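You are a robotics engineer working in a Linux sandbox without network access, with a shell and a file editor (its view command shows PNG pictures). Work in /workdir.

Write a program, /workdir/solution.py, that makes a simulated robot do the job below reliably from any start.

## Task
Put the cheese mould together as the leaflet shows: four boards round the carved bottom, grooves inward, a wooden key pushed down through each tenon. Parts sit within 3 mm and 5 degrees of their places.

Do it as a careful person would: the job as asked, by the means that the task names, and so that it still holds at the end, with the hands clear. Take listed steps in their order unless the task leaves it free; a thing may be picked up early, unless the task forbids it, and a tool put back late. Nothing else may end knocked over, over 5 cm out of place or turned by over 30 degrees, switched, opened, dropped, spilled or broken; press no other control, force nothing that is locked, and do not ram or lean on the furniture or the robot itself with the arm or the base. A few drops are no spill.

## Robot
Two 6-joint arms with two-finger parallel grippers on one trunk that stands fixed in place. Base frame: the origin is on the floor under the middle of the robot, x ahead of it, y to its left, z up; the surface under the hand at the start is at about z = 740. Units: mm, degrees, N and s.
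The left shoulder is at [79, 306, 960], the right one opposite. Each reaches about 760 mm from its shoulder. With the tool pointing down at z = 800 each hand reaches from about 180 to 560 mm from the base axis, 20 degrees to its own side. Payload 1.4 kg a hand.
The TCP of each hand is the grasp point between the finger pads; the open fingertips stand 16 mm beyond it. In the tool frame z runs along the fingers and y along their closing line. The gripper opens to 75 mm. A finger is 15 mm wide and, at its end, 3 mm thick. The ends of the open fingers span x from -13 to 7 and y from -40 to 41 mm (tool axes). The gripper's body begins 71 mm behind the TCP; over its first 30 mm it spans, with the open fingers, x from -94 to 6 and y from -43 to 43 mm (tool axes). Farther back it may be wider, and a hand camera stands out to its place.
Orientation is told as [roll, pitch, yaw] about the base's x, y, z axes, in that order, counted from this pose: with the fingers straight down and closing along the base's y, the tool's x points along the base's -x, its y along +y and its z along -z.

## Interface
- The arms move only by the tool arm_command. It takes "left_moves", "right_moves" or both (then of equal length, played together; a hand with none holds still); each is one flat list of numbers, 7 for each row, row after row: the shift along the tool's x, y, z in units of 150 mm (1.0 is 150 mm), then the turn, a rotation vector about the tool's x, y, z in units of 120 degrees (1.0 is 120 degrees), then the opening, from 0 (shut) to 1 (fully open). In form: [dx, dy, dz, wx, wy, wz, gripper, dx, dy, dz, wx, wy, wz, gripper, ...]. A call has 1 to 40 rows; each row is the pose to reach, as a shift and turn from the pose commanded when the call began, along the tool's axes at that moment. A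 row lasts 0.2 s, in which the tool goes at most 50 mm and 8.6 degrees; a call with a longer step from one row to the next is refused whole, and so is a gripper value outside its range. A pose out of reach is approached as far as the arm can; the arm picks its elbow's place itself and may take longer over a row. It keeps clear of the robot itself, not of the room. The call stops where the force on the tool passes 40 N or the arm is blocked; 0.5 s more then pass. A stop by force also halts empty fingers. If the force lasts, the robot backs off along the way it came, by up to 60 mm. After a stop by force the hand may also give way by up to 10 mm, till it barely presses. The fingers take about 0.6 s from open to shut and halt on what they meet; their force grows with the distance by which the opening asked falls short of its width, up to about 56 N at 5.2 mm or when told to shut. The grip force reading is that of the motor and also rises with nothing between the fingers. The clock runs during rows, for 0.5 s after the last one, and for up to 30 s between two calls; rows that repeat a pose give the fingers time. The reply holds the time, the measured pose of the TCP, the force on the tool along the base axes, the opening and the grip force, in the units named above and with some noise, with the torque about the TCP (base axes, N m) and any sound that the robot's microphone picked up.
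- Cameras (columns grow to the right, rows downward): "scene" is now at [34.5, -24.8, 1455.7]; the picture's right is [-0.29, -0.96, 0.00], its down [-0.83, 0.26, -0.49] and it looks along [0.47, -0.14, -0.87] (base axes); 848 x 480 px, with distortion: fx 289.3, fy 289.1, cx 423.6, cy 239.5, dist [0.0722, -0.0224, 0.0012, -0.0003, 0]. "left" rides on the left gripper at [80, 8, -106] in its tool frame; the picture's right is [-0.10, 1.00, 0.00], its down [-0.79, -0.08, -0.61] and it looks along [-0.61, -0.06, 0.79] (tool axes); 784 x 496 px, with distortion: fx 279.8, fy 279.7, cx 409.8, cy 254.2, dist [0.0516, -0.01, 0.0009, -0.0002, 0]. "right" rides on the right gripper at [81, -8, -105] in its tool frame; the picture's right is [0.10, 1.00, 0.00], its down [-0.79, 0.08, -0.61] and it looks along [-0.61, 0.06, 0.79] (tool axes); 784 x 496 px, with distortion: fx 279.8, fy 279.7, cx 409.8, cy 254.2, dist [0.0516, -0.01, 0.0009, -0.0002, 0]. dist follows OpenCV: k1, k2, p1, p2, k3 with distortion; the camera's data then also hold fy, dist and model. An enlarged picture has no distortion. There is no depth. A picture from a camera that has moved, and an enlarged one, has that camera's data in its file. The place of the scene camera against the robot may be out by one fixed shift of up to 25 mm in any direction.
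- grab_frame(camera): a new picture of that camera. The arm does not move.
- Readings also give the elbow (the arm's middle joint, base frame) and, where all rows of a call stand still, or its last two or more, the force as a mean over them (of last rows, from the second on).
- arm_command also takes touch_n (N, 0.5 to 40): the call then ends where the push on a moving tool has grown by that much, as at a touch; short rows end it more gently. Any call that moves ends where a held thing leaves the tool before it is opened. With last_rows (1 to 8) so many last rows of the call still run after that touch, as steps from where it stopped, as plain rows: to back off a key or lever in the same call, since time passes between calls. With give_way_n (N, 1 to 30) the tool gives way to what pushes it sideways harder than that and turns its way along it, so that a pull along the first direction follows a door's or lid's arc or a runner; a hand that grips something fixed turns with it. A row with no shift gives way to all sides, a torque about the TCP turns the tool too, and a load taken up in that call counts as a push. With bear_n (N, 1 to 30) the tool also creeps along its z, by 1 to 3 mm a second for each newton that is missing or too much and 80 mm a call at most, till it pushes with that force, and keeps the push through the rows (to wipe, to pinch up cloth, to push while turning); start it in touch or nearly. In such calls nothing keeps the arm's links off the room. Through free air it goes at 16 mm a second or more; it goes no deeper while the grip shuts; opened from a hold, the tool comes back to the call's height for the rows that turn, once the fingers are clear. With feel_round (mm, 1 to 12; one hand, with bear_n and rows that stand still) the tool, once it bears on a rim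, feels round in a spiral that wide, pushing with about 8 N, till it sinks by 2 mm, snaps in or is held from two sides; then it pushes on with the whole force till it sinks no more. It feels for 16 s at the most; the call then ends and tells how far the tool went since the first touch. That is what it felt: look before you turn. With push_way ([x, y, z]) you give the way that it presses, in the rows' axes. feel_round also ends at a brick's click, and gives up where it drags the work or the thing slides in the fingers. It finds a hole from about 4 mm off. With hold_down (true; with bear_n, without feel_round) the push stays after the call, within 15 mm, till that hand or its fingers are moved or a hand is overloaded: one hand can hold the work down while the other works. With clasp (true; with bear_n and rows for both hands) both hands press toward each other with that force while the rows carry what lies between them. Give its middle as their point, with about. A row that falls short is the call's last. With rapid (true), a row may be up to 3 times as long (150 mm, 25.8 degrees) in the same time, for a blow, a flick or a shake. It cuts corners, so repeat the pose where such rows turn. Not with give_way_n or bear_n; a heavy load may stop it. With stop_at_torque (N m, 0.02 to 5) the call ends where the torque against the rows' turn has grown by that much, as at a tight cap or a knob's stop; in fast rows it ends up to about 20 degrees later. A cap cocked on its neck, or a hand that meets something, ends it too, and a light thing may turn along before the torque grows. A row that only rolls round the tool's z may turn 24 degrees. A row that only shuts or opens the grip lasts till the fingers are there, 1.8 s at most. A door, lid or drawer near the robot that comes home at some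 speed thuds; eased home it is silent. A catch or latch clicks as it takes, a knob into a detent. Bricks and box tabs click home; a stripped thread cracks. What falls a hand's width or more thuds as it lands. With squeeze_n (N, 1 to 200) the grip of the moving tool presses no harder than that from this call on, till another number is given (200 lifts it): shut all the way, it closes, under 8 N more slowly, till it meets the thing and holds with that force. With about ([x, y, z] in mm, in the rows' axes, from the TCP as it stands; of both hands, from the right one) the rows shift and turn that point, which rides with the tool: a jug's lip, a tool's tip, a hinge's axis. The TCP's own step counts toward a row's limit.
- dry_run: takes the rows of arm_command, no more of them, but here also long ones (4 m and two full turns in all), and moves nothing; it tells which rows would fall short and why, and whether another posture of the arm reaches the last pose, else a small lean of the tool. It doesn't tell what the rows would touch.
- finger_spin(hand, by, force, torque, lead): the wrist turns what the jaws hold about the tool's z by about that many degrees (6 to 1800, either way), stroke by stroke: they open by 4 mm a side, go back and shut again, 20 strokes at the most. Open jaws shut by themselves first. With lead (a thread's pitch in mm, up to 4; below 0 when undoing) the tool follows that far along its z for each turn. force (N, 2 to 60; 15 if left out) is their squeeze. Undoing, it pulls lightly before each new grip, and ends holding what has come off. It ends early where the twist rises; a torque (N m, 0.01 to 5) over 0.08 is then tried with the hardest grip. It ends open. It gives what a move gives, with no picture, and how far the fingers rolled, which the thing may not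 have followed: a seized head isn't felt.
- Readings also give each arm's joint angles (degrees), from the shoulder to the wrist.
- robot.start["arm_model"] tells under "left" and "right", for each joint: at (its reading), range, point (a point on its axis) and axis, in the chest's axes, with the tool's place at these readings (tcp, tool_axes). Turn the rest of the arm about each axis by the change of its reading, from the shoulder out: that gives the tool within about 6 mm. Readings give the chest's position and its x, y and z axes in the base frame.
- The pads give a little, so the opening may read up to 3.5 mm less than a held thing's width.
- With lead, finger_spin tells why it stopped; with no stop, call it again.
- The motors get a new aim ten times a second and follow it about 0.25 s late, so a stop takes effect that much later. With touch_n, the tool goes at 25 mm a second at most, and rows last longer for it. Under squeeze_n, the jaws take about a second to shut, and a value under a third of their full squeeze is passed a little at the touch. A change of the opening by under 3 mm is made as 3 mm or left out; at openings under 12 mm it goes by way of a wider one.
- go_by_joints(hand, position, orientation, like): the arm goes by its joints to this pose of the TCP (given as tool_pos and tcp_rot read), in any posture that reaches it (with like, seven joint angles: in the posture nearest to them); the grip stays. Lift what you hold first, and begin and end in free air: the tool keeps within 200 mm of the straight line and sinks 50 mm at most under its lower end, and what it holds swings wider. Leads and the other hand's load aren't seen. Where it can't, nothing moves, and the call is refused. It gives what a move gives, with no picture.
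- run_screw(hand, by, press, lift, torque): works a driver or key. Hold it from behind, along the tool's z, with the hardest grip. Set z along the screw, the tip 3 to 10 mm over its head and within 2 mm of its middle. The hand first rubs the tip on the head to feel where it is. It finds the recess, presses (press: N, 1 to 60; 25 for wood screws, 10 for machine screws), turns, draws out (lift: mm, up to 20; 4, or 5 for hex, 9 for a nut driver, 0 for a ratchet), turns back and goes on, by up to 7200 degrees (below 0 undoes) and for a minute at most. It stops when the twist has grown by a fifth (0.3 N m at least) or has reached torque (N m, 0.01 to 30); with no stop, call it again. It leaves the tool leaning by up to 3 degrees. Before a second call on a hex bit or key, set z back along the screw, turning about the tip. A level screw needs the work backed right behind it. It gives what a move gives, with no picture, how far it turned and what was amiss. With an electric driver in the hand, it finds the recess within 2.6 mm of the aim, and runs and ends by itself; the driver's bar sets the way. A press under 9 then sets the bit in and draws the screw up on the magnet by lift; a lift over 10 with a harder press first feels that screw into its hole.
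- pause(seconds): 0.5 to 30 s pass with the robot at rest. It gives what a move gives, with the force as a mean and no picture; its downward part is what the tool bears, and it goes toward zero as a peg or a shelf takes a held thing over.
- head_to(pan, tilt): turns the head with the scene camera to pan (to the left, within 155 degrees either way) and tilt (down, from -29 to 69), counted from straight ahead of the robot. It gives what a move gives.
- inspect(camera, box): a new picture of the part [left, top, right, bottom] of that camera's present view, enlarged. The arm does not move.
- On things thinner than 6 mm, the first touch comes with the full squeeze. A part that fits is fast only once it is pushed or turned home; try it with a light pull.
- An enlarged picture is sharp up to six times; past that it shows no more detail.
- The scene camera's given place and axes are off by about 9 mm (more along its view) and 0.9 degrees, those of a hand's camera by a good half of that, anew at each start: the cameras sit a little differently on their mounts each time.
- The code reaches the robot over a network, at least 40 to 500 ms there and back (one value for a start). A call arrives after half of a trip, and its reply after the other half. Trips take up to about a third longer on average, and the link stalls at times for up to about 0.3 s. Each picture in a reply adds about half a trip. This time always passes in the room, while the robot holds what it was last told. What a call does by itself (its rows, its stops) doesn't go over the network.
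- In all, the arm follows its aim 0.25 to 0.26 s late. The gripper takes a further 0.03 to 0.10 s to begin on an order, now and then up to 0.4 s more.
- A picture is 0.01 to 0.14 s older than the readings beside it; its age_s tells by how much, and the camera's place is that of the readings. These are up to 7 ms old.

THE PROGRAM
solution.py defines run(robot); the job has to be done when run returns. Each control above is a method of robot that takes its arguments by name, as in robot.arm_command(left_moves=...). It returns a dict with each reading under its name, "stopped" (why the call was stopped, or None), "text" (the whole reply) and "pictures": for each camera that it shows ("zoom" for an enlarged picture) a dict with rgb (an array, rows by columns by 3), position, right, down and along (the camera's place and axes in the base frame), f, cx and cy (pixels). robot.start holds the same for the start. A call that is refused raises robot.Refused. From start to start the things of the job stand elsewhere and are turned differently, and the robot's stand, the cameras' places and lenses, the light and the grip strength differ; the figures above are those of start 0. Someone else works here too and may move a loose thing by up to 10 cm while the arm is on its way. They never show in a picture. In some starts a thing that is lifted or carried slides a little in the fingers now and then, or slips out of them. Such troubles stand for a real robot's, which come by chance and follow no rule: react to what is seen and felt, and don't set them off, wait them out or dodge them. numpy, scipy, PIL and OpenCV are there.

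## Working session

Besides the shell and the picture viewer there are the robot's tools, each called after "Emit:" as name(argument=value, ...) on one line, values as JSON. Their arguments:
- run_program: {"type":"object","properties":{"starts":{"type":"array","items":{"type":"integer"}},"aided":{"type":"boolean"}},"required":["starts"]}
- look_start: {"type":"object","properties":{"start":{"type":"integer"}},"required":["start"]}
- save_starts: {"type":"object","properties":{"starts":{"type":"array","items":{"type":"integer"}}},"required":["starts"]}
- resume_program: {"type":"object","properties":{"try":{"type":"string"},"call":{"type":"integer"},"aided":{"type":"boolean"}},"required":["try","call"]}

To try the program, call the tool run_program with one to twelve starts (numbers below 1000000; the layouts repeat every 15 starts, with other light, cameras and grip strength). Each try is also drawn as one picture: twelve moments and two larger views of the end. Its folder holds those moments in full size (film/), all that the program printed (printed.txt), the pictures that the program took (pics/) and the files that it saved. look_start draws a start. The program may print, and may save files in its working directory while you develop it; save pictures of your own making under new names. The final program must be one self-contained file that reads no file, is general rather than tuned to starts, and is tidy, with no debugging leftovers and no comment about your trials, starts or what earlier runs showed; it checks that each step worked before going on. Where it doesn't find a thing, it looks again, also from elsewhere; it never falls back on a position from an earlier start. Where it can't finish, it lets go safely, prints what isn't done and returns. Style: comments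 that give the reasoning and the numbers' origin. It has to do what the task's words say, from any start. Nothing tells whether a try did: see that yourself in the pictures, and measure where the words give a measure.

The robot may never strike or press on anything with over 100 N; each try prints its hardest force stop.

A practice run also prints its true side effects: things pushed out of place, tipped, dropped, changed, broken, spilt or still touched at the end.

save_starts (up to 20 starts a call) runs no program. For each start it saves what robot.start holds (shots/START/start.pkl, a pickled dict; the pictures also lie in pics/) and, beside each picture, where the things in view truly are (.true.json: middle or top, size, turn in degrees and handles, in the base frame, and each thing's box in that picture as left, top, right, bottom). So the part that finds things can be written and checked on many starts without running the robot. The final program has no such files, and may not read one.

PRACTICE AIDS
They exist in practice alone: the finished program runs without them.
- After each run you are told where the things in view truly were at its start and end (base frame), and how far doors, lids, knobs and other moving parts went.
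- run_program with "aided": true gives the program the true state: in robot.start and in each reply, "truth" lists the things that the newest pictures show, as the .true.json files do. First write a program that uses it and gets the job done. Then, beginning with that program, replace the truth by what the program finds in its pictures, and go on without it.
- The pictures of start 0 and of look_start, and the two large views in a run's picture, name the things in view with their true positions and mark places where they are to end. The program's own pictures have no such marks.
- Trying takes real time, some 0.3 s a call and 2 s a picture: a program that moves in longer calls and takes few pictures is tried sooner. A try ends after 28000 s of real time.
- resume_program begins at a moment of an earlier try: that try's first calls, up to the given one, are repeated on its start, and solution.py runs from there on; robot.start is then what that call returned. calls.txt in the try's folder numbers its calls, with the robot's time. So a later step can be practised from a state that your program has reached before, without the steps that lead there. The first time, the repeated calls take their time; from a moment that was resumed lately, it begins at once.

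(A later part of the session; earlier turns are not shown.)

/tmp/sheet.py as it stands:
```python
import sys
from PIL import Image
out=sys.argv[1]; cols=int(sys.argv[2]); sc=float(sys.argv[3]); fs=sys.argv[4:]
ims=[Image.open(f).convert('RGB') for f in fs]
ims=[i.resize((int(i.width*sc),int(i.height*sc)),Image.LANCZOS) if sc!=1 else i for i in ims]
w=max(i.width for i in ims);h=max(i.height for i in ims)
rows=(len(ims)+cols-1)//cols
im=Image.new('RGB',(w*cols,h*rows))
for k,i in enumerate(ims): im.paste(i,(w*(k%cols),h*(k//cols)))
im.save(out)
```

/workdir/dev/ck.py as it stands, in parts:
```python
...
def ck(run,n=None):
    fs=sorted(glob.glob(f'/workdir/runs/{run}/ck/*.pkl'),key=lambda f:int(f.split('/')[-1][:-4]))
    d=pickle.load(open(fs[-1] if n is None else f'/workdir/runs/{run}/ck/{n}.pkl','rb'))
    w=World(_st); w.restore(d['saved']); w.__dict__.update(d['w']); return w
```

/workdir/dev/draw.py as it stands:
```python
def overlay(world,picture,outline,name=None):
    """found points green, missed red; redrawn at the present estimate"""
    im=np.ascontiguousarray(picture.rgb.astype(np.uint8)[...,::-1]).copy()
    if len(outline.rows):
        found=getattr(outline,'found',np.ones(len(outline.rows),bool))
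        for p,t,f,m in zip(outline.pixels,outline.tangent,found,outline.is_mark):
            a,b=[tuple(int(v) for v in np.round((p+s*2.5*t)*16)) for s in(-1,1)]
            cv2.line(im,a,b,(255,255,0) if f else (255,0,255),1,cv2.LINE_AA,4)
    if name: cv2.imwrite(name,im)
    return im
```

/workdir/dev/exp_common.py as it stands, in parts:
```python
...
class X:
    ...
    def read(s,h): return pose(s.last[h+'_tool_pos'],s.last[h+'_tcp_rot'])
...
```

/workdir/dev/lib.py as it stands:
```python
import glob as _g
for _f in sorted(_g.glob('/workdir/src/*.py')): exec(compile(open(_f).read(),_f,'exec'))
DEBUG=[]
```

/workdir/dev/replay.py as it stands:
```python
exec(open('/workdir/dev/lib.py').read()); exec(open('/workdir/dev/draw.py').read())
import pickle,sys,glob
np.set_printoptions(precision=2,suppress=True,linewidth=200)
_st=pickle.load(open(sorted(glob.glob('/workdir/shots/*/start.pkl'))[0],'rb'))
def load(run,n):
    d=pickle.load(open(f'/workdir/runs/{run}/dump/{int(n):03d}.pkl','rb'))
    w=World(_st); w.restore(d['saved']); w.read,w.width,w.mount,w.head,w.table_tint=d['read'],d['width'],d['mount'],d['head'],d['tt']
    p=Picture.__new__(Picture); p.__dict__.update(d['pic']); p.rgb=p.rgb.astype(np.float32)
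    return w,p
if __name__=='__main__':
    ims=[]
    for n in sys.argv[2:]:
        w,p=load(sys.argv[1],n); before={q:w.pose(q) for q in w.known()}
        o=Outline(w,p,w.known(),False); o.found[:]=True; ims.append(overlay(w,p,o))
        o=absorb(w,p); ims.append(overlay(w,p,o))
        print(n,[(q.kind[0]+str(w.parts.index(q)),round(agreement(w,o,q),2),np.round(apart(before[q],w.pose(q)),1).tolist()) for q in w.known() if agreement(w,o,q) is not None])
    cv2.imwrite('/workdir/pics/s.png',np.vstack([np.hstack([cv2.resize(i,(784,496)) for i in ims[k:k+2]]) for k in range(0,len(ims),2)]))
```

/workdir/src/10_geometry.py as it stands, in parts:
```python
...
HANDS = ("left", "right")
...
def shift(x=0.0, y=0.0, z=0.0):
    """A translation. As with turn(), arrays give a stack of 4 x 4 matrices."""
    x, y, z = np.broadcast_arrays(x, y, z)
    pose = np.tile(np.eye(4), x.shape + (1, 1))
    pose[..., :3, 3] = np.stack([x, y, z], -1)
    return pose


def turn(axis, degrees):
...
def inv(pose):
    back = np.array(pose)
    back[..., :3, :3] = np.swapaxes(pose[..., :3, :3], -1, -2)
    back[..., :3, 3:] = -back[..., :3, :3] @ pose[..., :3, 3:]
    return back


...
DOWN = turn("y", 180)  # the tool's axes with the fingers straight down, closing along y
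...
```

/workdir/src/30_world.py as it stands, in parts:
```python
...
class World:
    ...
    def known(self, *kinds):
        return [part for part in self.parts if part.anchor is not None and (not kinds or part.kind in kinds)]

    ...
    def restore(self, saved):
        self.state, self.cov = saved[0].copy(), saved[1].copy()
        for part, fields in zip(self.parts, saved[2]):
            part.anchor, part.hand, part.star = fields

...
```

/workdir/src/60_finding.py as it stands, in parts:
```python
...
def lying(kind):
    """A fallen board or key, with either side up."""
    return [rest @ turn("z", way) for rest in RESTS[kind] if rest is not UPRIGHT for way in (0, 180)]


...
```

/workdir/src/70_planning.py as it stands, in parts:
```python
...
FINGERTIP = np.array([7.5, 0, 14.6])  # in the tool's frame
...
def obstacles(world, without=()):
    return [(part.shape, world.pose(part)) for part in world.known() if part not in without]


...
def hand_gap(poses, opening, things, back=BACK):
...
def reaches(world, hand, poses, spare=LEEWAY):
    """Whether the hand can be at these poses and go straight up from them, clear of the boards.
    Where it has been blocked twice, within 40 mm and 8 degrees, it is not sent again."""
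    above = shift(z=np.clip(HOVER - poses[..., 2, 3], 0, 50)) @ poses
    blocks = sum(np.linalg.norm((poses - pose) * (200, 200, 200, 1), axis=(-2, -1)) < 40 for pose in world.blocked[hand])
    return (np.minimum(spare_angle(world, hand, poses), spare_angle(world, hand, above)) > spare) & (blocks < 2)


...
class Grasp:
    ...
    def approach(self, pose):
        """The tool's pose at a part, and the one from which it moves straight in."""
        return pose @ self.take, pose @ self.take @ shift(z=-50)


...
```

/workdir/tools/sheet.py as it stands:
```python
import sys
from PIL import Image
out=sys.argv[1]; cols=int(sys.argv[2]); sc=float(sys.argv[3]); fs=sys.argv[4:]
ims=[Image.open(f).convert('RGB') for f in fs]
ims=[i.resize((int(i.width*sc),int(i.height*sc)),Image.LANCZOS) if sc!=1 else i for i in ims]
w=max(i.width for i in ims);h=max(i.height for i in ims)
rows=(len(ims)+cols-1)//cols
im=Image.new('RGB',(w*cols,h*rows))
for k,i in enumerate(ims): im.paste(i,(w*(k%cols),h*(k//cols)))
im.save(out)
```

```bash
cd /workdir; cat dev/ck.py; cat dev/hooks.py; cat dev/exp_drop2.py; cat dev/resume.txt | tail -5; ls runs | tail -15; ls runs/042_start135 runs/042_start135/ck
```

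```text
exec(open('/workdir/dev/replay.py').read().split("if __name__")[0])
def ck(run,n=None):
    fs=sorted(glob.glob(f'/workdir/runs/{run}/ck/*.pkl'),key=lambda f:int(f.split('/')[-1][:-4]))
    d=pickle.load(open(fs[-1] if n is None else f'/workdir/runs/{run}/ck/{n}.pkl','rb'))
    w=World(_st); w.restore(d['saved']); w.__dict__.update(d['w']); return w
# ---- development hooks (never in the final program)
import time as _time, os as _os, traceback as _tb
_S={'n':0,'rig':None}; _log=open('log.txt','w',buffering=1)
def L(*a): print(*a,file=_log)
def f1(v): return '['+' '.join('%.1f'%x for x in np.ravel(v))+']'
def tw(T): t=to_twist(T); return f1(t[:3])+f1(np.degrees(t[3:]))
def trace_step(name,s,T,*more): L('  >>',name,s,tw(T),*more)
_absorb=absorb
def absorb(world,picture,*a,**k):
    o=_absorb(world,picture,*a,**k); _S['last']=(picture,o)
    _os.makedirs('ov',exist_ok=True); cv2.imwrite('ov/%03d.jpg'%_S['n'],overlay(world,picture,o),[1,92])
    sh=[(p,agreement(world,o,p)) for p in world.known()] if len(o.rows) else []
    L('  pic',_S['n'],picture.camera,' '.join('%s%d:%.2f'%(p.kind[0],world.parts.index(p),s) for p,s in sh if s is not None))
    return o
_tp=Rig.take_picture
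def _take(self,*a,**k): _S['n']+=1; _S['rig']=self; return _tp(self,*a,**k)
Rig.take_picture=_take
_play=Rig.play
def _p(self,hand,poses,**k):
    try: _play(self,hand,poses,**k)
    finally: L('  mv',hand,len(poses),'t%.0f'%self.reply['t'],f1(self.world.pose(hand)[:3,3]),'lag',f1(self.world.read[hand][:3,3]-self.aim[hand][:3,3]),'F',f1(self.reply[hand+'_force']),'w',self.reply[hand+'_width'],self.reply.get('sound','') or '',self.reply['stopped'] or '')
Rig.play=_p
def _wrap(name):
    f=globals()[name]
    def g(rig,*a,**k):
        L(name.upper(),*[('%s%d@%s'%(x.kind,rig.world.parts.index(x),f1(rig.world.pose(x)[:3,3])) if isinstance(x,Part) else '%s c%.1f o%.0f'%(x.hand,x.cost,x.opening) if isinstance(x,Grasp) else f1(x.pose()[:3,3]) if isinstance(x,Seat) else x) for x in a if not isinstance(x,(list,np.ndarray))])
        try: return f(rig,*a,**k)
        except Trouble as t:
            if not hasattr(t,'seen'): t.seen=1; L('TROUBLE',t,'in',name); print('in',name,'pic',_S['n'],end=': ')
            raise
    globals()[name]=g
for _n in 'secure survey unload calibrate find_groove take lift set_down release park drag spin seat_tenon_board seat_mortise_board seat_key give_up stand_up hand_over'.split():
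    if _n in globals(): _wrap(_n)
SEATING={k:globals()[v.__name__] for k,v in SEATING.items()}
_co=close_on
def close_on(rig,part,grasp): _co(rig,part,grasp); L('  >> held off',tw(part.anchor@grasp.hold))
_run=run
def run(robot):
    t=_time.time()
    try: _run(robot)
    except Trouble: pass
    print('real %.0f s, %d pictures'%(_time.time()-t,_S['n']))
import pickle as _pk
_look=Rig.look
def _lk(self,camera,parts,*a,**k):
    w=self.world; tp=self.take_picture; keep={}
    def grab(*a,**k):
        p=tp(*a,**k)
        keep['d']=dict(saved=[w.state.copy(),w.cov.copy(),[(q.anchor,q.hand,q.star) for q in w.parts]],read=dict(w.read),width=dict(w.width),mount=w.mount,head=w.head,tt=dict(w.table_tint),
                       pic=dict(camera=p.camera,given=p.given,rgb=p.rgb.astype(np.uint8),size=p.size,focal=p.focal,centre=p.centre))
        return p
    self.take_picture=grab
    try: r=_look(self,camera,parts,*a,**k)
    finally: del self.take_picture
    if r or _S.get('keep'):
        _os.makedirs('dump',exist_ok=True); _pk.dump(keep['d'],open('dump/%03d.pkl'%_S['n'],'wb'))
    return r
Rig.look=_lk
_S['keep']=True
# checkpoints: ck/CALL.pkl at every pick; dev/resume.txt (run call) loads one
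class _Count:
    def __init__(s,r): s.__dict__['r']=r
    def __getattr__(s,k):
        v=getattr(s.r,k)
        if k in('start','Refused'): return v
        def g(**kw):
            _S['calls']=_S.get('calls',0)+1
            return v(**kw)
        return g
def _ck(rig):
    w=rig.world; _os.makedirs('ck',exist_ok=True)
    d=dict(saved=w.save(),w={k:getattr(w,k) for k in('read','width','mount','head','table_tint')},r={k:v for k,v in rig.__dict__.items() if k not in('world','robot','reply')})
    _pk.dump(d,open('ck/%d.pkl'%_S['calls'],'wb')); L('CHECKPOINT',_S['calls'])
_pick=take
def take(rig,*a,**k): _ck(rig); return _pick(rig,*a,**k)
_sec=secure
def secure(rig): _ck(rig); return _sec(rig)
_init=Rig.__init__
def _ri(self,robot):
    if robot.start['t']>0:
        run,call=[l.split() for l in open('/workdir/dev/resume.txt') if l.split()[0].split('_')[1]==_os.getcwd().split('_')[-1]][-1]
        d=_pk.load(open(f'/workdir/runs/{run}/ck/{call}.pkl','rb')); _S['calls']=int(call)
        self.world=World(_pk.load(open('/workdir/shots/0/start.pkl','rb'))); self.world.restore(d['saved']); self.world.__dict__.update(d['w']); self.__dict__.update(d['r'])
        self.robot=robot; self.reply=robot.start
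        for b in (in_mould(self.world,'mortise','key') if self.world.known('bottom') else []): b.snug=True
    else: _init(self,robot)
Rig.__init__=_ri
_run2=run
def run(robot): _run2(_Count(robot))
_tum=tumbled_poses
def tumbled_poses(shape,sights,middles):
    w=_S['rig'].world; _os.makedirs('tum',exist_ok=True)
    _pk.dump(dict(kind=[k for k in SHAPES if SHAPES[k] is shape][0],middles=middles,saved=w.save(),w={k:getattr(w,k) for k in('read','width','mount','head','table_tint')},
      sights=[dict(eye=s.eye,depth=s.depth,evidence=s.evidence,pic=dict(s.picture.__dict__,rgb=s.picture.rgb.astype(np.uint8))) for s in sights]),open('tum/%03d.pkl'%_S['n'],'wb'))
    t=_time.time(); r=_tum(shape,sights,middles); L('TUMBLED',_S['n'],len(sights),f1(middles[0]),tw(r[0]),'%.0fs'%(_time.time()-t)); return r
_sv=survey
def survey(rig):
    try: _sv(rig); _S['nf']=0
    except Trouble:
        _S['nf']=_S.get('nf',0)+1
        if _S['nf']>2: raise SystemExit
        raise
_run3=run
def run(robot):
    try: _run3(robot)
    except SystemExit: print('DEV STOP')
_sec3=secure
def secure(rig):
    _S['rounds']=_S.get('rounds',0)+1
    if _S['rounds']>11: raise SystemExit
    _sec3(rig)
# dev only: lets parts fall at a random row after a pick, to test the recovery
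_rng=np.random.default_rng(int(_os.getcwd().split('start')[-1])); _S['drops']={'key':0,'board':0}; _S['due']=None
_lift=lift
def lift(rig,part):
    k='key' if part.kind=='key' else 'board'; _S['due']=None
    if not is_flat(part) and _S['drops'][k]<(1 if k=='key' else 2) and _rng.random()<(0.3 if k=='key' else 0.35):
        _S['due']=[part,int(_rng.integers(4,12) if _rng.random()<.35 else _rng.integers(12,55)),k]
    _lift(rig,part)
_play2=Rig.play
def _p2(self,hand,poses,**k):
    d=_S['due']
    if d and d[0].hand==hand:
        if len(poses)>d[1]:
            part,n,kk=d; _S['due']=None; _S['drops'][kk]+=1
            if n: _play2(self,hand,poses[:n],**k)
            L('DROP',part.kind,f1(self.world.pose(part)[:3,3])); print('DROP',part.kind,f1(self.world.pose(part)[:3,3]))
            self.opening[hand]=width_held(part)+6
            _play2(self,hand,(list(poses[n:n+2])+[poses[min(n+1,len(poses)-1)]]*3)); self.grip(hand,0); raise Trouble('dropped')
        d[1]-=len(poses)
    _play2(self,hand,poses,**k)
Rig.play=_p2
032_start117 490
032_start113 120
037_start119 620
037_start122 157
037_start125 184
037_start125
038_start119
039_start122
040_start125
041_start119
042_start126
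042_start127
042_start128
042_start129
042_start130
042_start131
042_start132
042_start133
042_start134
042_start135
runs/042_start135:
calls.txt
ck
dump
film
film.png
log.txt
ov
pics
printed.txt
solution.py
tum

runs/042_start135/ck:
132.pkl
153.pkl
185.pkl
2.pkl
220.pkl
255.pkl
290.pkl
325.pkl
360.pkl
395.pkl
430.pkl
73.pkl
98.pkl
```

```bash
cd /workdir; grep -v "^ *see\|^  look" logs/042_start135.txt | cut -c1-200 | sed -n '1,400p' | grep -n -i "again\|drop\|drag\|tumbl\|park\|way_out" | head -60
```

```text
54:DRAG bottom0@[510.1 -183.7 740.0]
182:DROP tenon [445.4 196.6 880.8]
185:TROUBLE dropped in seat_tenon_board
214:TUMBLED 98 2 [455.4 108.2 740.0] [448.4 137.9 778.7][-12.0 -145.2 102.6] 4s
220:PARK tenon2@[448.2 134.2 783.7]
221:DRAG tenon2@[448.2 134.2 783.7]
233:TROUBLE a tenon is not where it was in drag
269:TUMBLED 123 2 [455.0 109.5 740.0] [446.5 140.7 774.1][-10.6 -138.7 106.6] 5s
275:PARK tenon2@[447.8 134.7 783.7]
276:DRAG tenon2@[447.8 134.7 783.7]
288:TROUBLE a tenon is not where it was in drag
324:TUMBLED 148 2 [454.8 109.9 740.0] [447.8 138.8 778.5][-12.3 -143.2 103.8] 4s
330:PARK tenon2@[447.7 135.0 783.7]
331:DRAG tenon2@[447.7 135.0 783.7]
343:TROUBLE a tenon is not where it was in drag
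379:TUMBLED 173 2 [454.8 108.2 740.0] [448.1 138.7 777.3][-11.9 -142.6 104.0] 8s
385:PARK tenon2@[447.7 135.1 783.7]
386:DRAG tenon2@[447.7 135.1 783.7]
398:TROUBLE a tenon is not where it was in drag
```

```bash
cd /workdir; sed -n 210,236p logs/042_start135.txt | cut -c1-200; python3 tools/sheet.py pics/s.png 3 0.55 runs/042_start135/ov/09[7-9].jpg runs/042_start135/ov/10[0-6].jpg 2>&1 | tail -2
```

```text
  pic 94 scene b0:0.99 t2:0.24 m3:0.93 h6:0.67 k9:0.79 k10:0.91
  pic 95 scene b0:0.99 t1:0.95 t2:0.16 m3:0.93 h6:0.43 k9:0.84 k10:0.88
  mv left 22 t225 [414.0 171.1 930.3] lag [-1.0 1.0 0.3] F [-0.6 0.5 0.3] w 75.0  
  pic 97 left b0:0.96 t1:0.84 m3:0.83 h6:0.62 k9:0.53 k10:0.73
TUMBLED 98 2 [455.4 108.2 740.0] [448.4 137.9 778.7][-12.0 -145.2 102.6] 4s
  pic 99 left b0:0.89 t2:0.95 m3:0.95 h6:0.97 k9:0.47 k10:0.86
  pic 99 left b0:0.89 t2:0.25 m3:0.95 h6:0.89 k9:0.54 k10:0.83
  pic 99 left b0:0.89 t2:0.33 m3:0.95 h6:0.97 k9:0.39 k10:0.79
  pic 99 left b0:0.89 t2:0.76 m3:0.95 h6:0.97 k9:0.44 k10:0.86
STAND_UP tenon2@[448.2 134.2 783.7]
PARK tenon2@[448.2 134.2 783.7]
DRAG tenon2@[448.2 134.2 783.7]
  mv left 17 t236 [450.2 108.4 905.4] lag [-1.0 -0.3 1.0] F [-3.0 1.9 -1.0] w 0.0  
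  pic 100 scene b0:0.97 t1:0.88 t2:0.89 m3:0.91 m4:0.91 h5:0.91 k7:0.88 k8:0.73
  pic 101 left b0:0.98 t2:0.93 m3:0.89 h6:0.93 k9:0.67 k10:0.90
  mv left 8 t239 [450.9 109.4 802.9] lag [-0.3 -0.6 3.6] F [-2.1 1.0 0.7] w 0.0  
  pic 102 left b0:0.94 t2:0.92 m3:0.81 h6:0.92 k9:0.72 k10:0.84
  mv left 7 t241 [453.9 105.5 790.4] lag [1.6 -3.6 15.0] F [-1.1 0.4 3.3] w 0.0  
  mv left 4 t243 [426.6 71.1 778.8] lag [0.3 -0.0 3.5] F [-8.6 5.0 0.4] w 0.0  
  pic 103 left b0:0.99 t2:0.21 m3:0.94 h6:0.25 k9:0.61
  pic 103 left b0:0.99 t2:0.21 m3:0.94 h6:0.25 k9:0.65
  pic 103 left b0:0.99 t2:0.21 m3:0.94 h6:0.24 k9:0.65
  pic 103 left b0:0.99 m3:0.91 h6:0.24 k9:0.68
TROUBLE a tenon is not where it was in drag
CHECKPOINT 185
SECURE
  mv left 2 t245 [426.2 72.4 819.6] lag [-0.6 0.8 -2.9] F [-0.3 0.5 -2.5] w 0.0  
```

View /workdir/pics/s.png

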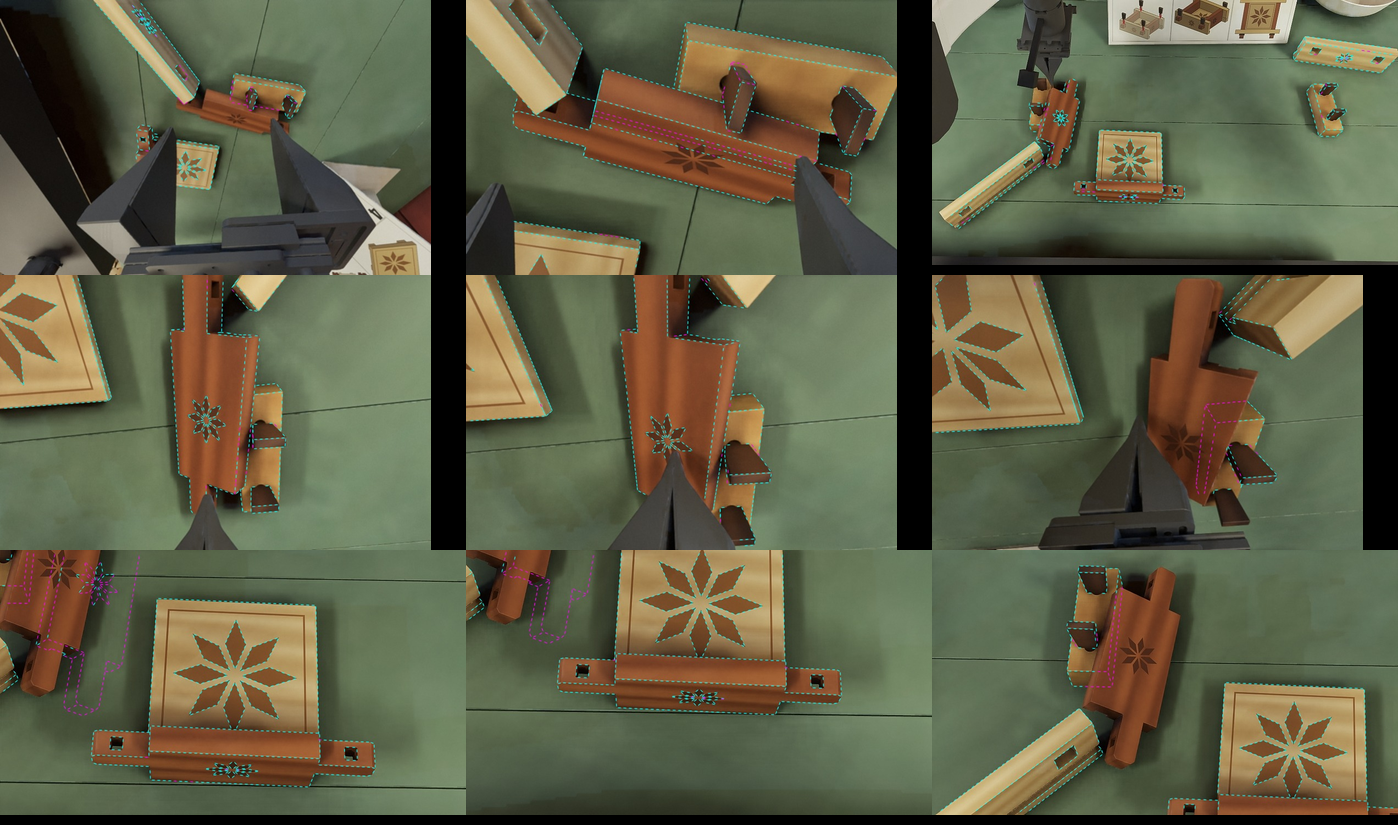

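```bash
cd /workdir; grep -n "^[A-Z]" logs/042_start131.txt | grep -v "CHECKPOINT\|SECURE" | cut -c1-150 | sed -n '14,75p'; ls runs/042_start131/ck runs/042_start131/tum
```

```text
102:SPIN
115:SPIN
129:SPIN
141:SPIN
154:TAKE tenon2@[528.9 92.1 740.0] left c0.8 o48
166:LIFT tenon2@[530.1 92.2 740.0]
169:SEAT_TENON_BOARD tenon2@[526.1 95.1 772.3] [277.0 39.8 740.0]
191:RELEASE tenon2@[278.7 40.4 739.3]
196:TAKE tenon1@[572.2 234.8 740.0] left c1.2 o38
209:LIFT tenon1@[572.8 235.5 740.0]
212:SEAT_TENON_BOARD tenon1@[567.9 235.8 770.7] [412.6 40.5 740.0]
234:RELEASE tenon1@[412.3 39.7 740.0]
240:TAKE mortise3@[582.0 -123.3 740.0] right c3.4 o48
254:LIFT mortise3@[583.5 -126.8 740.3]
257:SEAT_MORTISE_BOARD mortise3@[576.0 -128.7 771.6] [342.9 -27.8 740.0]
261:DROP mortise [525.3 -111.9 862.0]
264:TROUBLE dropped in seat_mortise_board
268:SURVEY
310:TUMBLED 125 2 [526.3 -73.2 740.0] [520.8 -109.6 791.8][-87.0 -45.9 67.1] 6s
326:TUMBLED 136 2 [426.2 106.4 740.0] [421.5 124.0 733.0][51.1 -19.1 21.0] 6s
333:TUMBLED 139 3 [426.2 106.4 740.0] [423.0 122.7 726.7][54.6 -18.4 19.6] 7s
340:TUMBLED 142 4 [426.2 106.4 740.0] [226.9 170.2 759.1][129.2 -45.6 55.3] 10s
357:TUMBLED 154 2 [555.2 -143.5 740.0] [521.8 -113.3 782.5][45.8 84.0 -137.6] 5s
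365:TUMBLED 157 3 [555.2 -143.5 740.0] [460.2 -154.9 779.3][46.9 54.6 75.7] 7s
373:TUMBLED 160 4 [555.2 -143.5 740.0] [525.6 -121.6 764.8][20.6 -42.6 79.6] 9s
389:TUMBLED 171 2 [386.6 89.1 740.0] [381.1 109.6 717.9][52.3 -1.2 17.1] 4s
396:TUMBLED 174 3 [386.6 89.1 740.0] [403.0 105.5 709.2][-41.5 -47.0 166.6] 8s
403:TUMBLED 177 4 [386.6 89.1 740.0] [407.0 93.9 750.1][45.0 -103.8 -7.5] 10s
420:TUMBLED 189 2 [551.2 -94.5 740.0] [470.2 -137.6 767.2][-21.8 53.1 -79.9] 5s
427:TUMBLED 192 3 [551.2 -94.5 740.0] [463.6 -139.6 776.8][-30.4 63.0 -76.0] 6s
434:TUMBLED 195 4 [551.2 -94.5 740.0] [462.4 -140.0 779.0][-37.1 63.8 -81.1] 7s
454:TUMBLED 210 2 [258.7 98.9 740.0] [268.8 61.3 747.9][5.1 162.2 63.2] 4s
462:TUMBLED 213 3 [258.7 98.9 740.0] [230.6 66.2 724.7][-108.0 3.1 -40.5] 6s
470:TUMBLED 216 4 [258.7 98.9 740.0] [290.7 121.4 723.7][78.7 54.2 -96.7] 10s
489:TUMBLED 230 2 [516.2 -110.2 740.0] [510.5 -106.1 784.6][30.0 94.8 -125.4] 4s
496:TUMBLED 233 3 [516.2 -110.2 740.0] [462.3 -141.9 777.5][-43.3 57.1 -89.0] 7s
503:TUMBLED 236 4 [516.2 -110.2 740.0] [460.7 -164.5 780.7][36.5 63.6 75.7] 8s
518:TUMBLED 246 2 [279.6 124.7 740.0] [284.8 72.3 752.7][-47.4 -82.3 -90.2] 4s
526:TUMBLED 249 3 [279.6 124.7 740.0] [286.4 118.3 723.5][53.7 -125.0 -85.3] 6s
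534:TUMBLED 252 4 [279.6 124.7 740.0] [264.1 140.7 734.3][-25.0 144.3 -17.5] 9s
549:TUMBLED 262 2 [573.2 -170.6 740.0] [513.7 -106.0 771.5][54.3 -45.1 70.9] 4s
556:TUMBLED 265 3 [573.2 -170.6 740.0] [513.9 -105.9 771.3][54.2 -45.1 70.7] 6s
563:TUMBLED 268 4 [573.2 -170.6 740.0] [508.6 -103.0 768.6][55.1 -42.2 80.8] 8s
568:TROUBLE not found: key in survey
571:SURVEY
592:TUMBLED 290 2 [556.8 -173.1 740.0] [518.4 -167.2 794.7][14.1 -137.3 -96.5] 4s
599:TUMBLED 293 3 [556.8 -173.1 740.0] [508.1 -98.7 771.7][61.1 -49.0 81.9] 6s
606:TUMBLED 296 4 [556.8 -173.1 740.0] [516.5 -108.7 784.7][35.0 97.5 -134.1] 8s
623:TUMBLED 308 2 [420.9 107.9 740.0] [431.8 122.8 724.8][37.1 52.5 -151.8] 4s
630:TUMBLED 311 3 [420.9 107.9 740.0] [424.1 121.4 726.0][53.1 -21.4 21.1] 6s
637:TUMBLED 314 4 [420.9 107.9 740.0] [235.5 99.7 744.4][-37.2 -59.3 -68.8] 7s
650:STAND_UP mortise3@[517.4 -112.6 781.0]
651:PARK mortise3@[517.4 -112.6 781.0]
652:DRAG mortise3@[517.4 -112.6 781.0]
664:TROUBLE a mortise is not where it was in drag
669:SURVEY
708:TUMBLED 352 2 [481.4 -63.7 740.0] [488.4 -76.6 781.9][-65.3 -54.4 90.3] 5s
713:STAND_UP mortise3@[433.0 -78.6 804.5]
714:PARK mortise3@[433.0 -78.6 804.5]
715:DRAG mortise3@[433.0 -78.6 804.5]
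741:PARK mortise3@[427.5 -55.1 808.1]
742:DRAG mortise3@[427.5 -55.1 808.1]
runs/042_start131/ck:
1059.pkl
128.pkl
160.pkl
194.pkl
2.pkl
215.pkl
40.pkl
462.pkl
540.pkl
594.pkl
828.pkl

runs/042_start131/tum:
125.pkl
136.pkl
139.pkl
142.pkl
154.pkl
157.pkl
160.pkl
171.pkl
174.pkl
177.pkl
189.pkl
192.pkl
195.pkl
210.pkl
213.pkl
216.pkl
230.pkl
233.pkl
236.pkl
246.pkl
249.pkl
252.pkl
262.pkl
265.pkl
268.pkl
290.pkl
293.pkl
296.pkl
308.pkl
311.pkl
314.pkl
352.pkl
388.pkl
391.pkl
394.pkl
409.pkl
412.pkl
415.pkl
425.pkl
428.pkl
431.pkl
441.pkl
444.pkl
447.pkl
455.pkl
458.pkl
461.pkl
467.pkl
470.pkl
473.pkl
479.pkl
482.pkl
485.pkl
492.pkl
495.pkl
498.pkl
505.pkl
508.pkl
511.pkl
536.pkl
539.pkl
542.pkl
556.pkl
559.pkl
562.pkl
572.pkl
575.pkl
578.pkl
588.pkl
591.pkl
594.pkl
602.pkl
605.pkl
608.pkl
614.pkl
617.pkl
620.pkl
626.pkl
629.pkl
632.pkl
639.pkl
642.pkl
645.pkl
652.pkl
655.pkl
658.pkl
683.pkl
686.pkl
689.pkl
705.pkl
708.pkl
711.pkl
721.pkl
724.pkl
727.pkl
737.pkl
740.pkl
743.pkl
753.pkl
756.pkl
759.pkl
772.pkl
775.pkl
778.pkl
790.pkl
793.pkl
796.pkl
814.pkl
817.pkl
820.pkl
834.pkl
837.pkl
840.pkl
```

```bash
cd /workdir; python3 tools/sheet.py pics/s.png 3 0.55 runs/042_start131/ov/{124,126,322,324,325,326,353,355,357}.jpg 2>&1 | tail -2; sed -n 650,668p logs/042_start131.txt | cut -c1-170
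```

```text
STAND_UP mortise3@[517.4 -112.6 781.0]
PARK mortise3@[517.4 -112.6 781.0]
DRAG mortise3@[517.4 -112.6 781.0]
  mv right 20 t1025 [488.2 -105.5 907.0] lag [0.6 1.8 2.2] F [-3.5 -1.1 -0.8] w 0.0  
  pic 322 scene b0:0.97 t1:0.94 t2:0.89 m3:0.94 m4:0.95 h5:0.87 h6:0.88 k7:0.89 k8:0.79
  pic 323 right m3:0.98 h6:0.83
  mv right 7 t1028 [492.8 -105.2 823.1] lag [-0.3 1.5 3.1] F [0.9 1.0 1.1] w 0.0  
  pic 324 right m3:0.98 h6:0.87
  mv right 7 t1031 [500.7 -101.6 812.1] lag [5.4 4.7 14.7] F [-0.4 0.1 0.9] w 0.0  
  mv right 5 t1032 [471.5 -73.8 806.9] lag [16.7 1.7 9.6] F [6.9 1.6 1.9] w 0.0  
  pic 325 right t1:0.08 m3:0.27
  pic 325 right t1:0.14 m3:0.24
  pic 325 right t1:0.11 m3:0.25 h6:0.73
  pic 325 right t1:0.19
TROUBLE a mortise is not where it was in drag
CHECKPOINT 540
SECURE
  mv right 1 t1035 [462.6 -75.8 813.8] lag [7.9 0.8 -3.3] F [1.5 -0.2 -1.1] w 0.0  
  mv right 4 t1036 [455.2 -75.1 909.1] lag [0.4 0.7 0.9] F [-5.9 -2.5 -1.0] w 0.0  
```

View /workdir/pics/s.png

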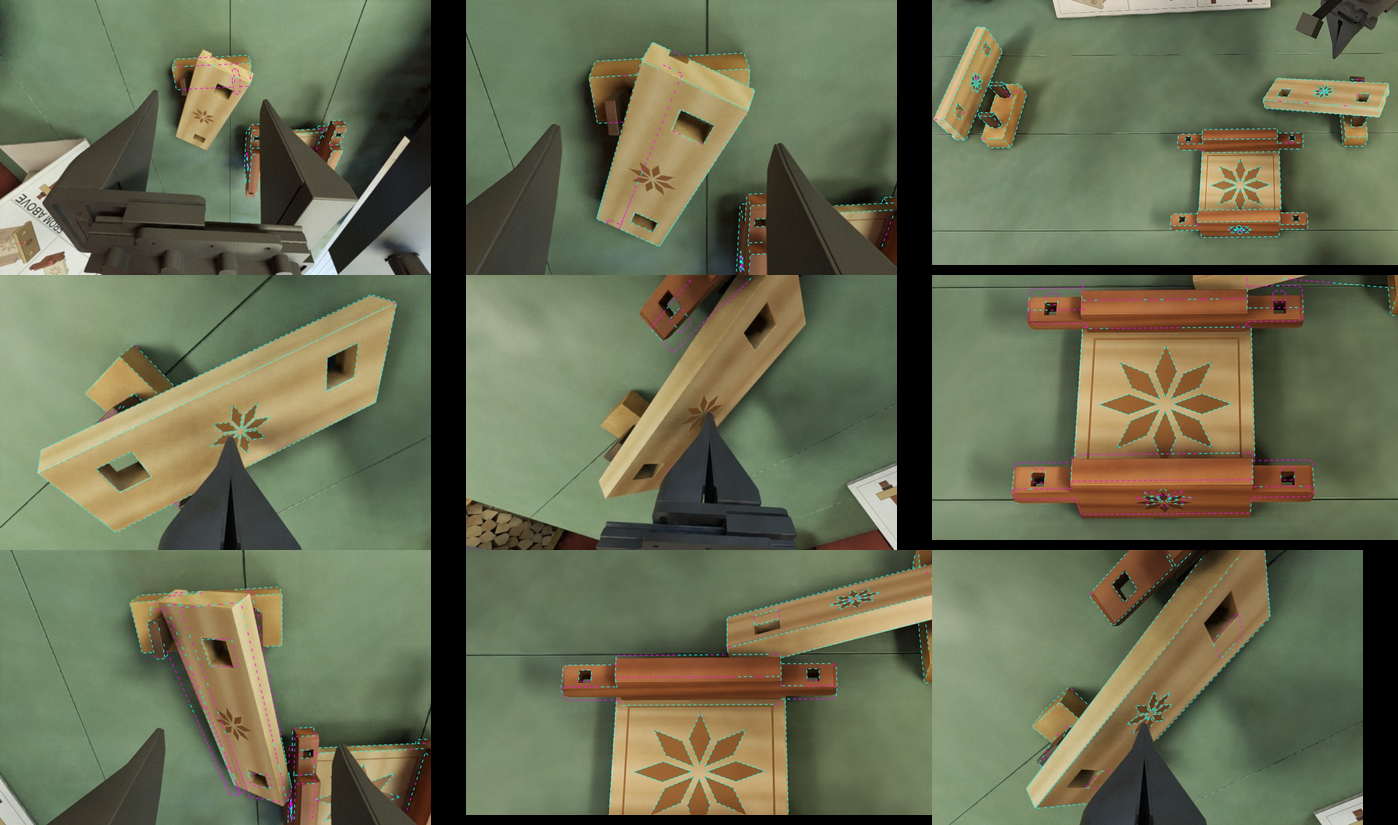

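```bash
cd /workdir; cat dev/replay.py | head -20; cat > /tmp/t1.py <<'EOF'
exec(open('/workdir/dev/ck.py').read())
import time
def fg(kind):
    alongs={"tenon":(38,0,-38),"mortise":(38,0,-38,75,-75)}[kind]
    out=[]
    for hand,rest,way,along,z,pitch in itertools.product(HANDS,lying(kind),(0,180),alongs,(2.5,9),(0,12,24,36,-12,-24)):
        hold=inv(rest)@turn("z",way)@shift(along,0,z)@turn("y",-pitch)@DOWN@shift(*-FINGERTIP)
        g=Grasp(hand,hold,hold,75,abs(pitch)/12+abs(along-38)/30+z/5); out.append(g)
    return out
for run,n,pi,pose in (('042_start135',185,2,None),('042_start131',540,3,None),('042_start131',462,3,None)):
    w=ck(run,n); p=w.parts[pi]
    if p.anchor is None: print(run,n,'lost'); continue
    print(run,n,p.kind,w.pose(p).round(2))
for run,n,pi in (('042_start135',101,2),('042_start131',323,3)):
    d=pickle.load(open(f'/workdir/runs/{run}/dump/{n:03d}.pkl','rb'))
    w=World(_st); w.restore(d['saved']); w.read,w.width,w.mount,w.head=d['read'],d['width'],d['mount'],d['head']
    p=w.parts[pi]; pose=w.pose(p); print(run,p.kind,pose.round(2),[ (q.kind,w.pose(q)[:3,3].round()) for q in w.known('key')])
    things=obstacles(w,[p]); G=fg(p.kind)
    for g in G:
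        T=pose@g.take
        if T[2,2]<-0.3:
            r=reaches(w,g.hand,T); room=hand_gap(g.approach(pose),75,things)
            if r and room>0: print(g.hand,g.hold[:3,3].round(),T[:3,2].round(2),'cost %.1f'%g.cost,'room %.1f'%room)
EOF
python3 /tmp/t1.py
```

```text
exec(open('/workdir/dev/lib.py').read()); exec(open('/workdir/dev/draw.py').read())
import pickle,sys,glob
np.set_printoptions(precision=2,suppress=True,linewidth=200)
_st=pickle.load(open(sorted(glob.glob('/workdir/shots/*/start.pkl'))[0],'rb'))
def load(run,n):
    d=pickle.load(open(f'/workdir/runs/{run}/dump/{int(n):03d}.pkl','rb'))
    w=World(_st); w.restore(d['saved']); w.read,w.width,w.mount,w.head,w.table_tint=d['read'],d['width'],d['mount'],d['head'],d['tt']
    p=Picture.__new__(Picture); p.__dict__.update(d['pic']); p.rgb=p.rgb.astype(np.float32)
    return w,p
if __name__=='__main__':
    ims=[]
    for n in sys.argv[2:]:
        w,p=load(sys.argv[1],n); before={q:w.pose(q) for q in w.known()}
        o=Outline(w,p,w.known(),False); o.found[:]=True; ims.append(overlay(w,p,o))
        o=absorb(w,p); ims.append(overlay(w,p,o))
        print(n,[(q.kind[0]+str(w.parts.index(q)),round(agreement(w,o,q),2),np.round(apart(before[q],w.pose(q)),1).tolist()) for q in w.known() if agreement(w,o,q) is not None])
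    cv2.imwrite('/workdir/pics/s.png',np.vstack([np.hstack([cv2.resize(i,(784,496)) for i in ims[k:k+2]]) for k in range(0,len(ims),2)]))
042_start135 185 tenon [[ -0.99   0.07  -0.1  420.97]
 [  0.13   0.56  -0.82 101.17]
 [ -0.    -0.82  -0.57 784.26]
 [  0.     0.     0.     1.  ]]
042_start131 540 mortise [[  0.32  -0.34  -0.88 488.12]
 [  0.88  -0.22   0.41 -86.26]
 [ -0.34  -0.91   0.23 781.39]
 [  0.     0.     0.     1.  ]]
042_start131 462 mortise [[   0.33   -0.34   -0.88  517.45]
 [   0.88   -0.22    0.41 -112.77]
 [  -0.34   -0.91    0.22  780.95]
 [   0.      0.      0.      1.  ]]
042_start135 tenon [[ -0.99   0.07  -0.11 448.16]
 [  0.13   0.56  -0.82 134.44]
 [ -0.    -0.83  -0.56 784.04]
 [  0.     0.     0.     1.  ]] [('key', array([ 455., -445.,  742.])), ('key', array([ 516., -445.,  742.])), ('key', array([456., 150., 742.])), ('key', array([515., 147., 742.]))]
left [-39. -16.  32.] [ 0.47  0.46 -0.75] cost 3.8 room 15.3
left [-35. -16.  32.] [ 0.64  0.38 -0.67] cost 4.8 room 12.0
left [  3. -16.  32.] [ 0.64  0.38 -0.67] cost 6.1 room 0.0
left [ 34. -16.  32.] [ 0.28  0.52 -0.81] cost 5.3 room 20.2
left [ 37. -16.  32.] [ 0.47  0.46 -0.75] cost 6.3 room 14.0
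left [ 41. -16.  32.] [ 0.64  0.38 -0.67] cost 7.3 room 7.8
right [-46. -15.  32.] [ 0.07  0.56 -0.83] cost 1.8 room 8.4
right [-42. -16.  32.] [ 0.28  0.52 -0.81] cost 2.8 room 11.7
right [-39. -16.  32.] [ 0.47  0.46 -0.75] cost 3.8 room 15.3
right [-35. -16.  32.] [ 0.64  0.38 -0.67] cost 4.8 room 12.0
right [  3. -16.  32.] [ 0.64  0.38 -0.67] cost 6.1 room 0.0
right [ 31. -15.  32.] [ 0.07  0.56 -0.83] cost 4.3 room 14.5
right [ 34. -16.  32.] [ 0.28  0.52 -0.81] cost 5.3 room 20.2
right [ 37. -16.  32.] [ 0.47  0.46 -0.75] cost 6.3 room 14.0
right [ 41. -16.  32.] [ 0.64  0.38 -0.67] cost 7.3 room 7.8
right [ 28. -13.  32.] [-0.13  0.57 -0.81] cost 5.3 room 6.3
042_start131 mortise [[   0.33   -0.34   -0.88  517.37]
 [   0.88   -0.22    0.41 -112.57]
 [  -0.34   -0.91    0.23  780.95]
 [   0.      0.      0.      1.  ]] [('key', array([452., 443., 742.])), ('key', array([512., 442., 742.])), ('key', array([ 445., -150.,  742.])), ('key', array([ 506., -150.,  742.]))]
right [ -3. -10.  32.] [-0.08  0.34 -0.94] cost 4.8 room 13.9
right [ -3. -16.  32.] [-0.08  0.34 -0.94] cost 6.1 room 17.7
right [-41. -16.  32.] [-0.08  0.34 -0.94] cost 7.3 room 0.3
right [-74. -10.  32.] [-0.18  0.16 -0.97] cost 6.3 room 5.9
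right [-78. -10.  32.] [-0.08  0.34 -0.94] cost 7.3 room 8.1
right [-74. -16.  32.] [-0.18  0.16 -0.97] cost 7.6 room 7.7
right [-78. -16.  32.] [-0.08  0.34 -0.94] cost 8.6 room 10.2
```

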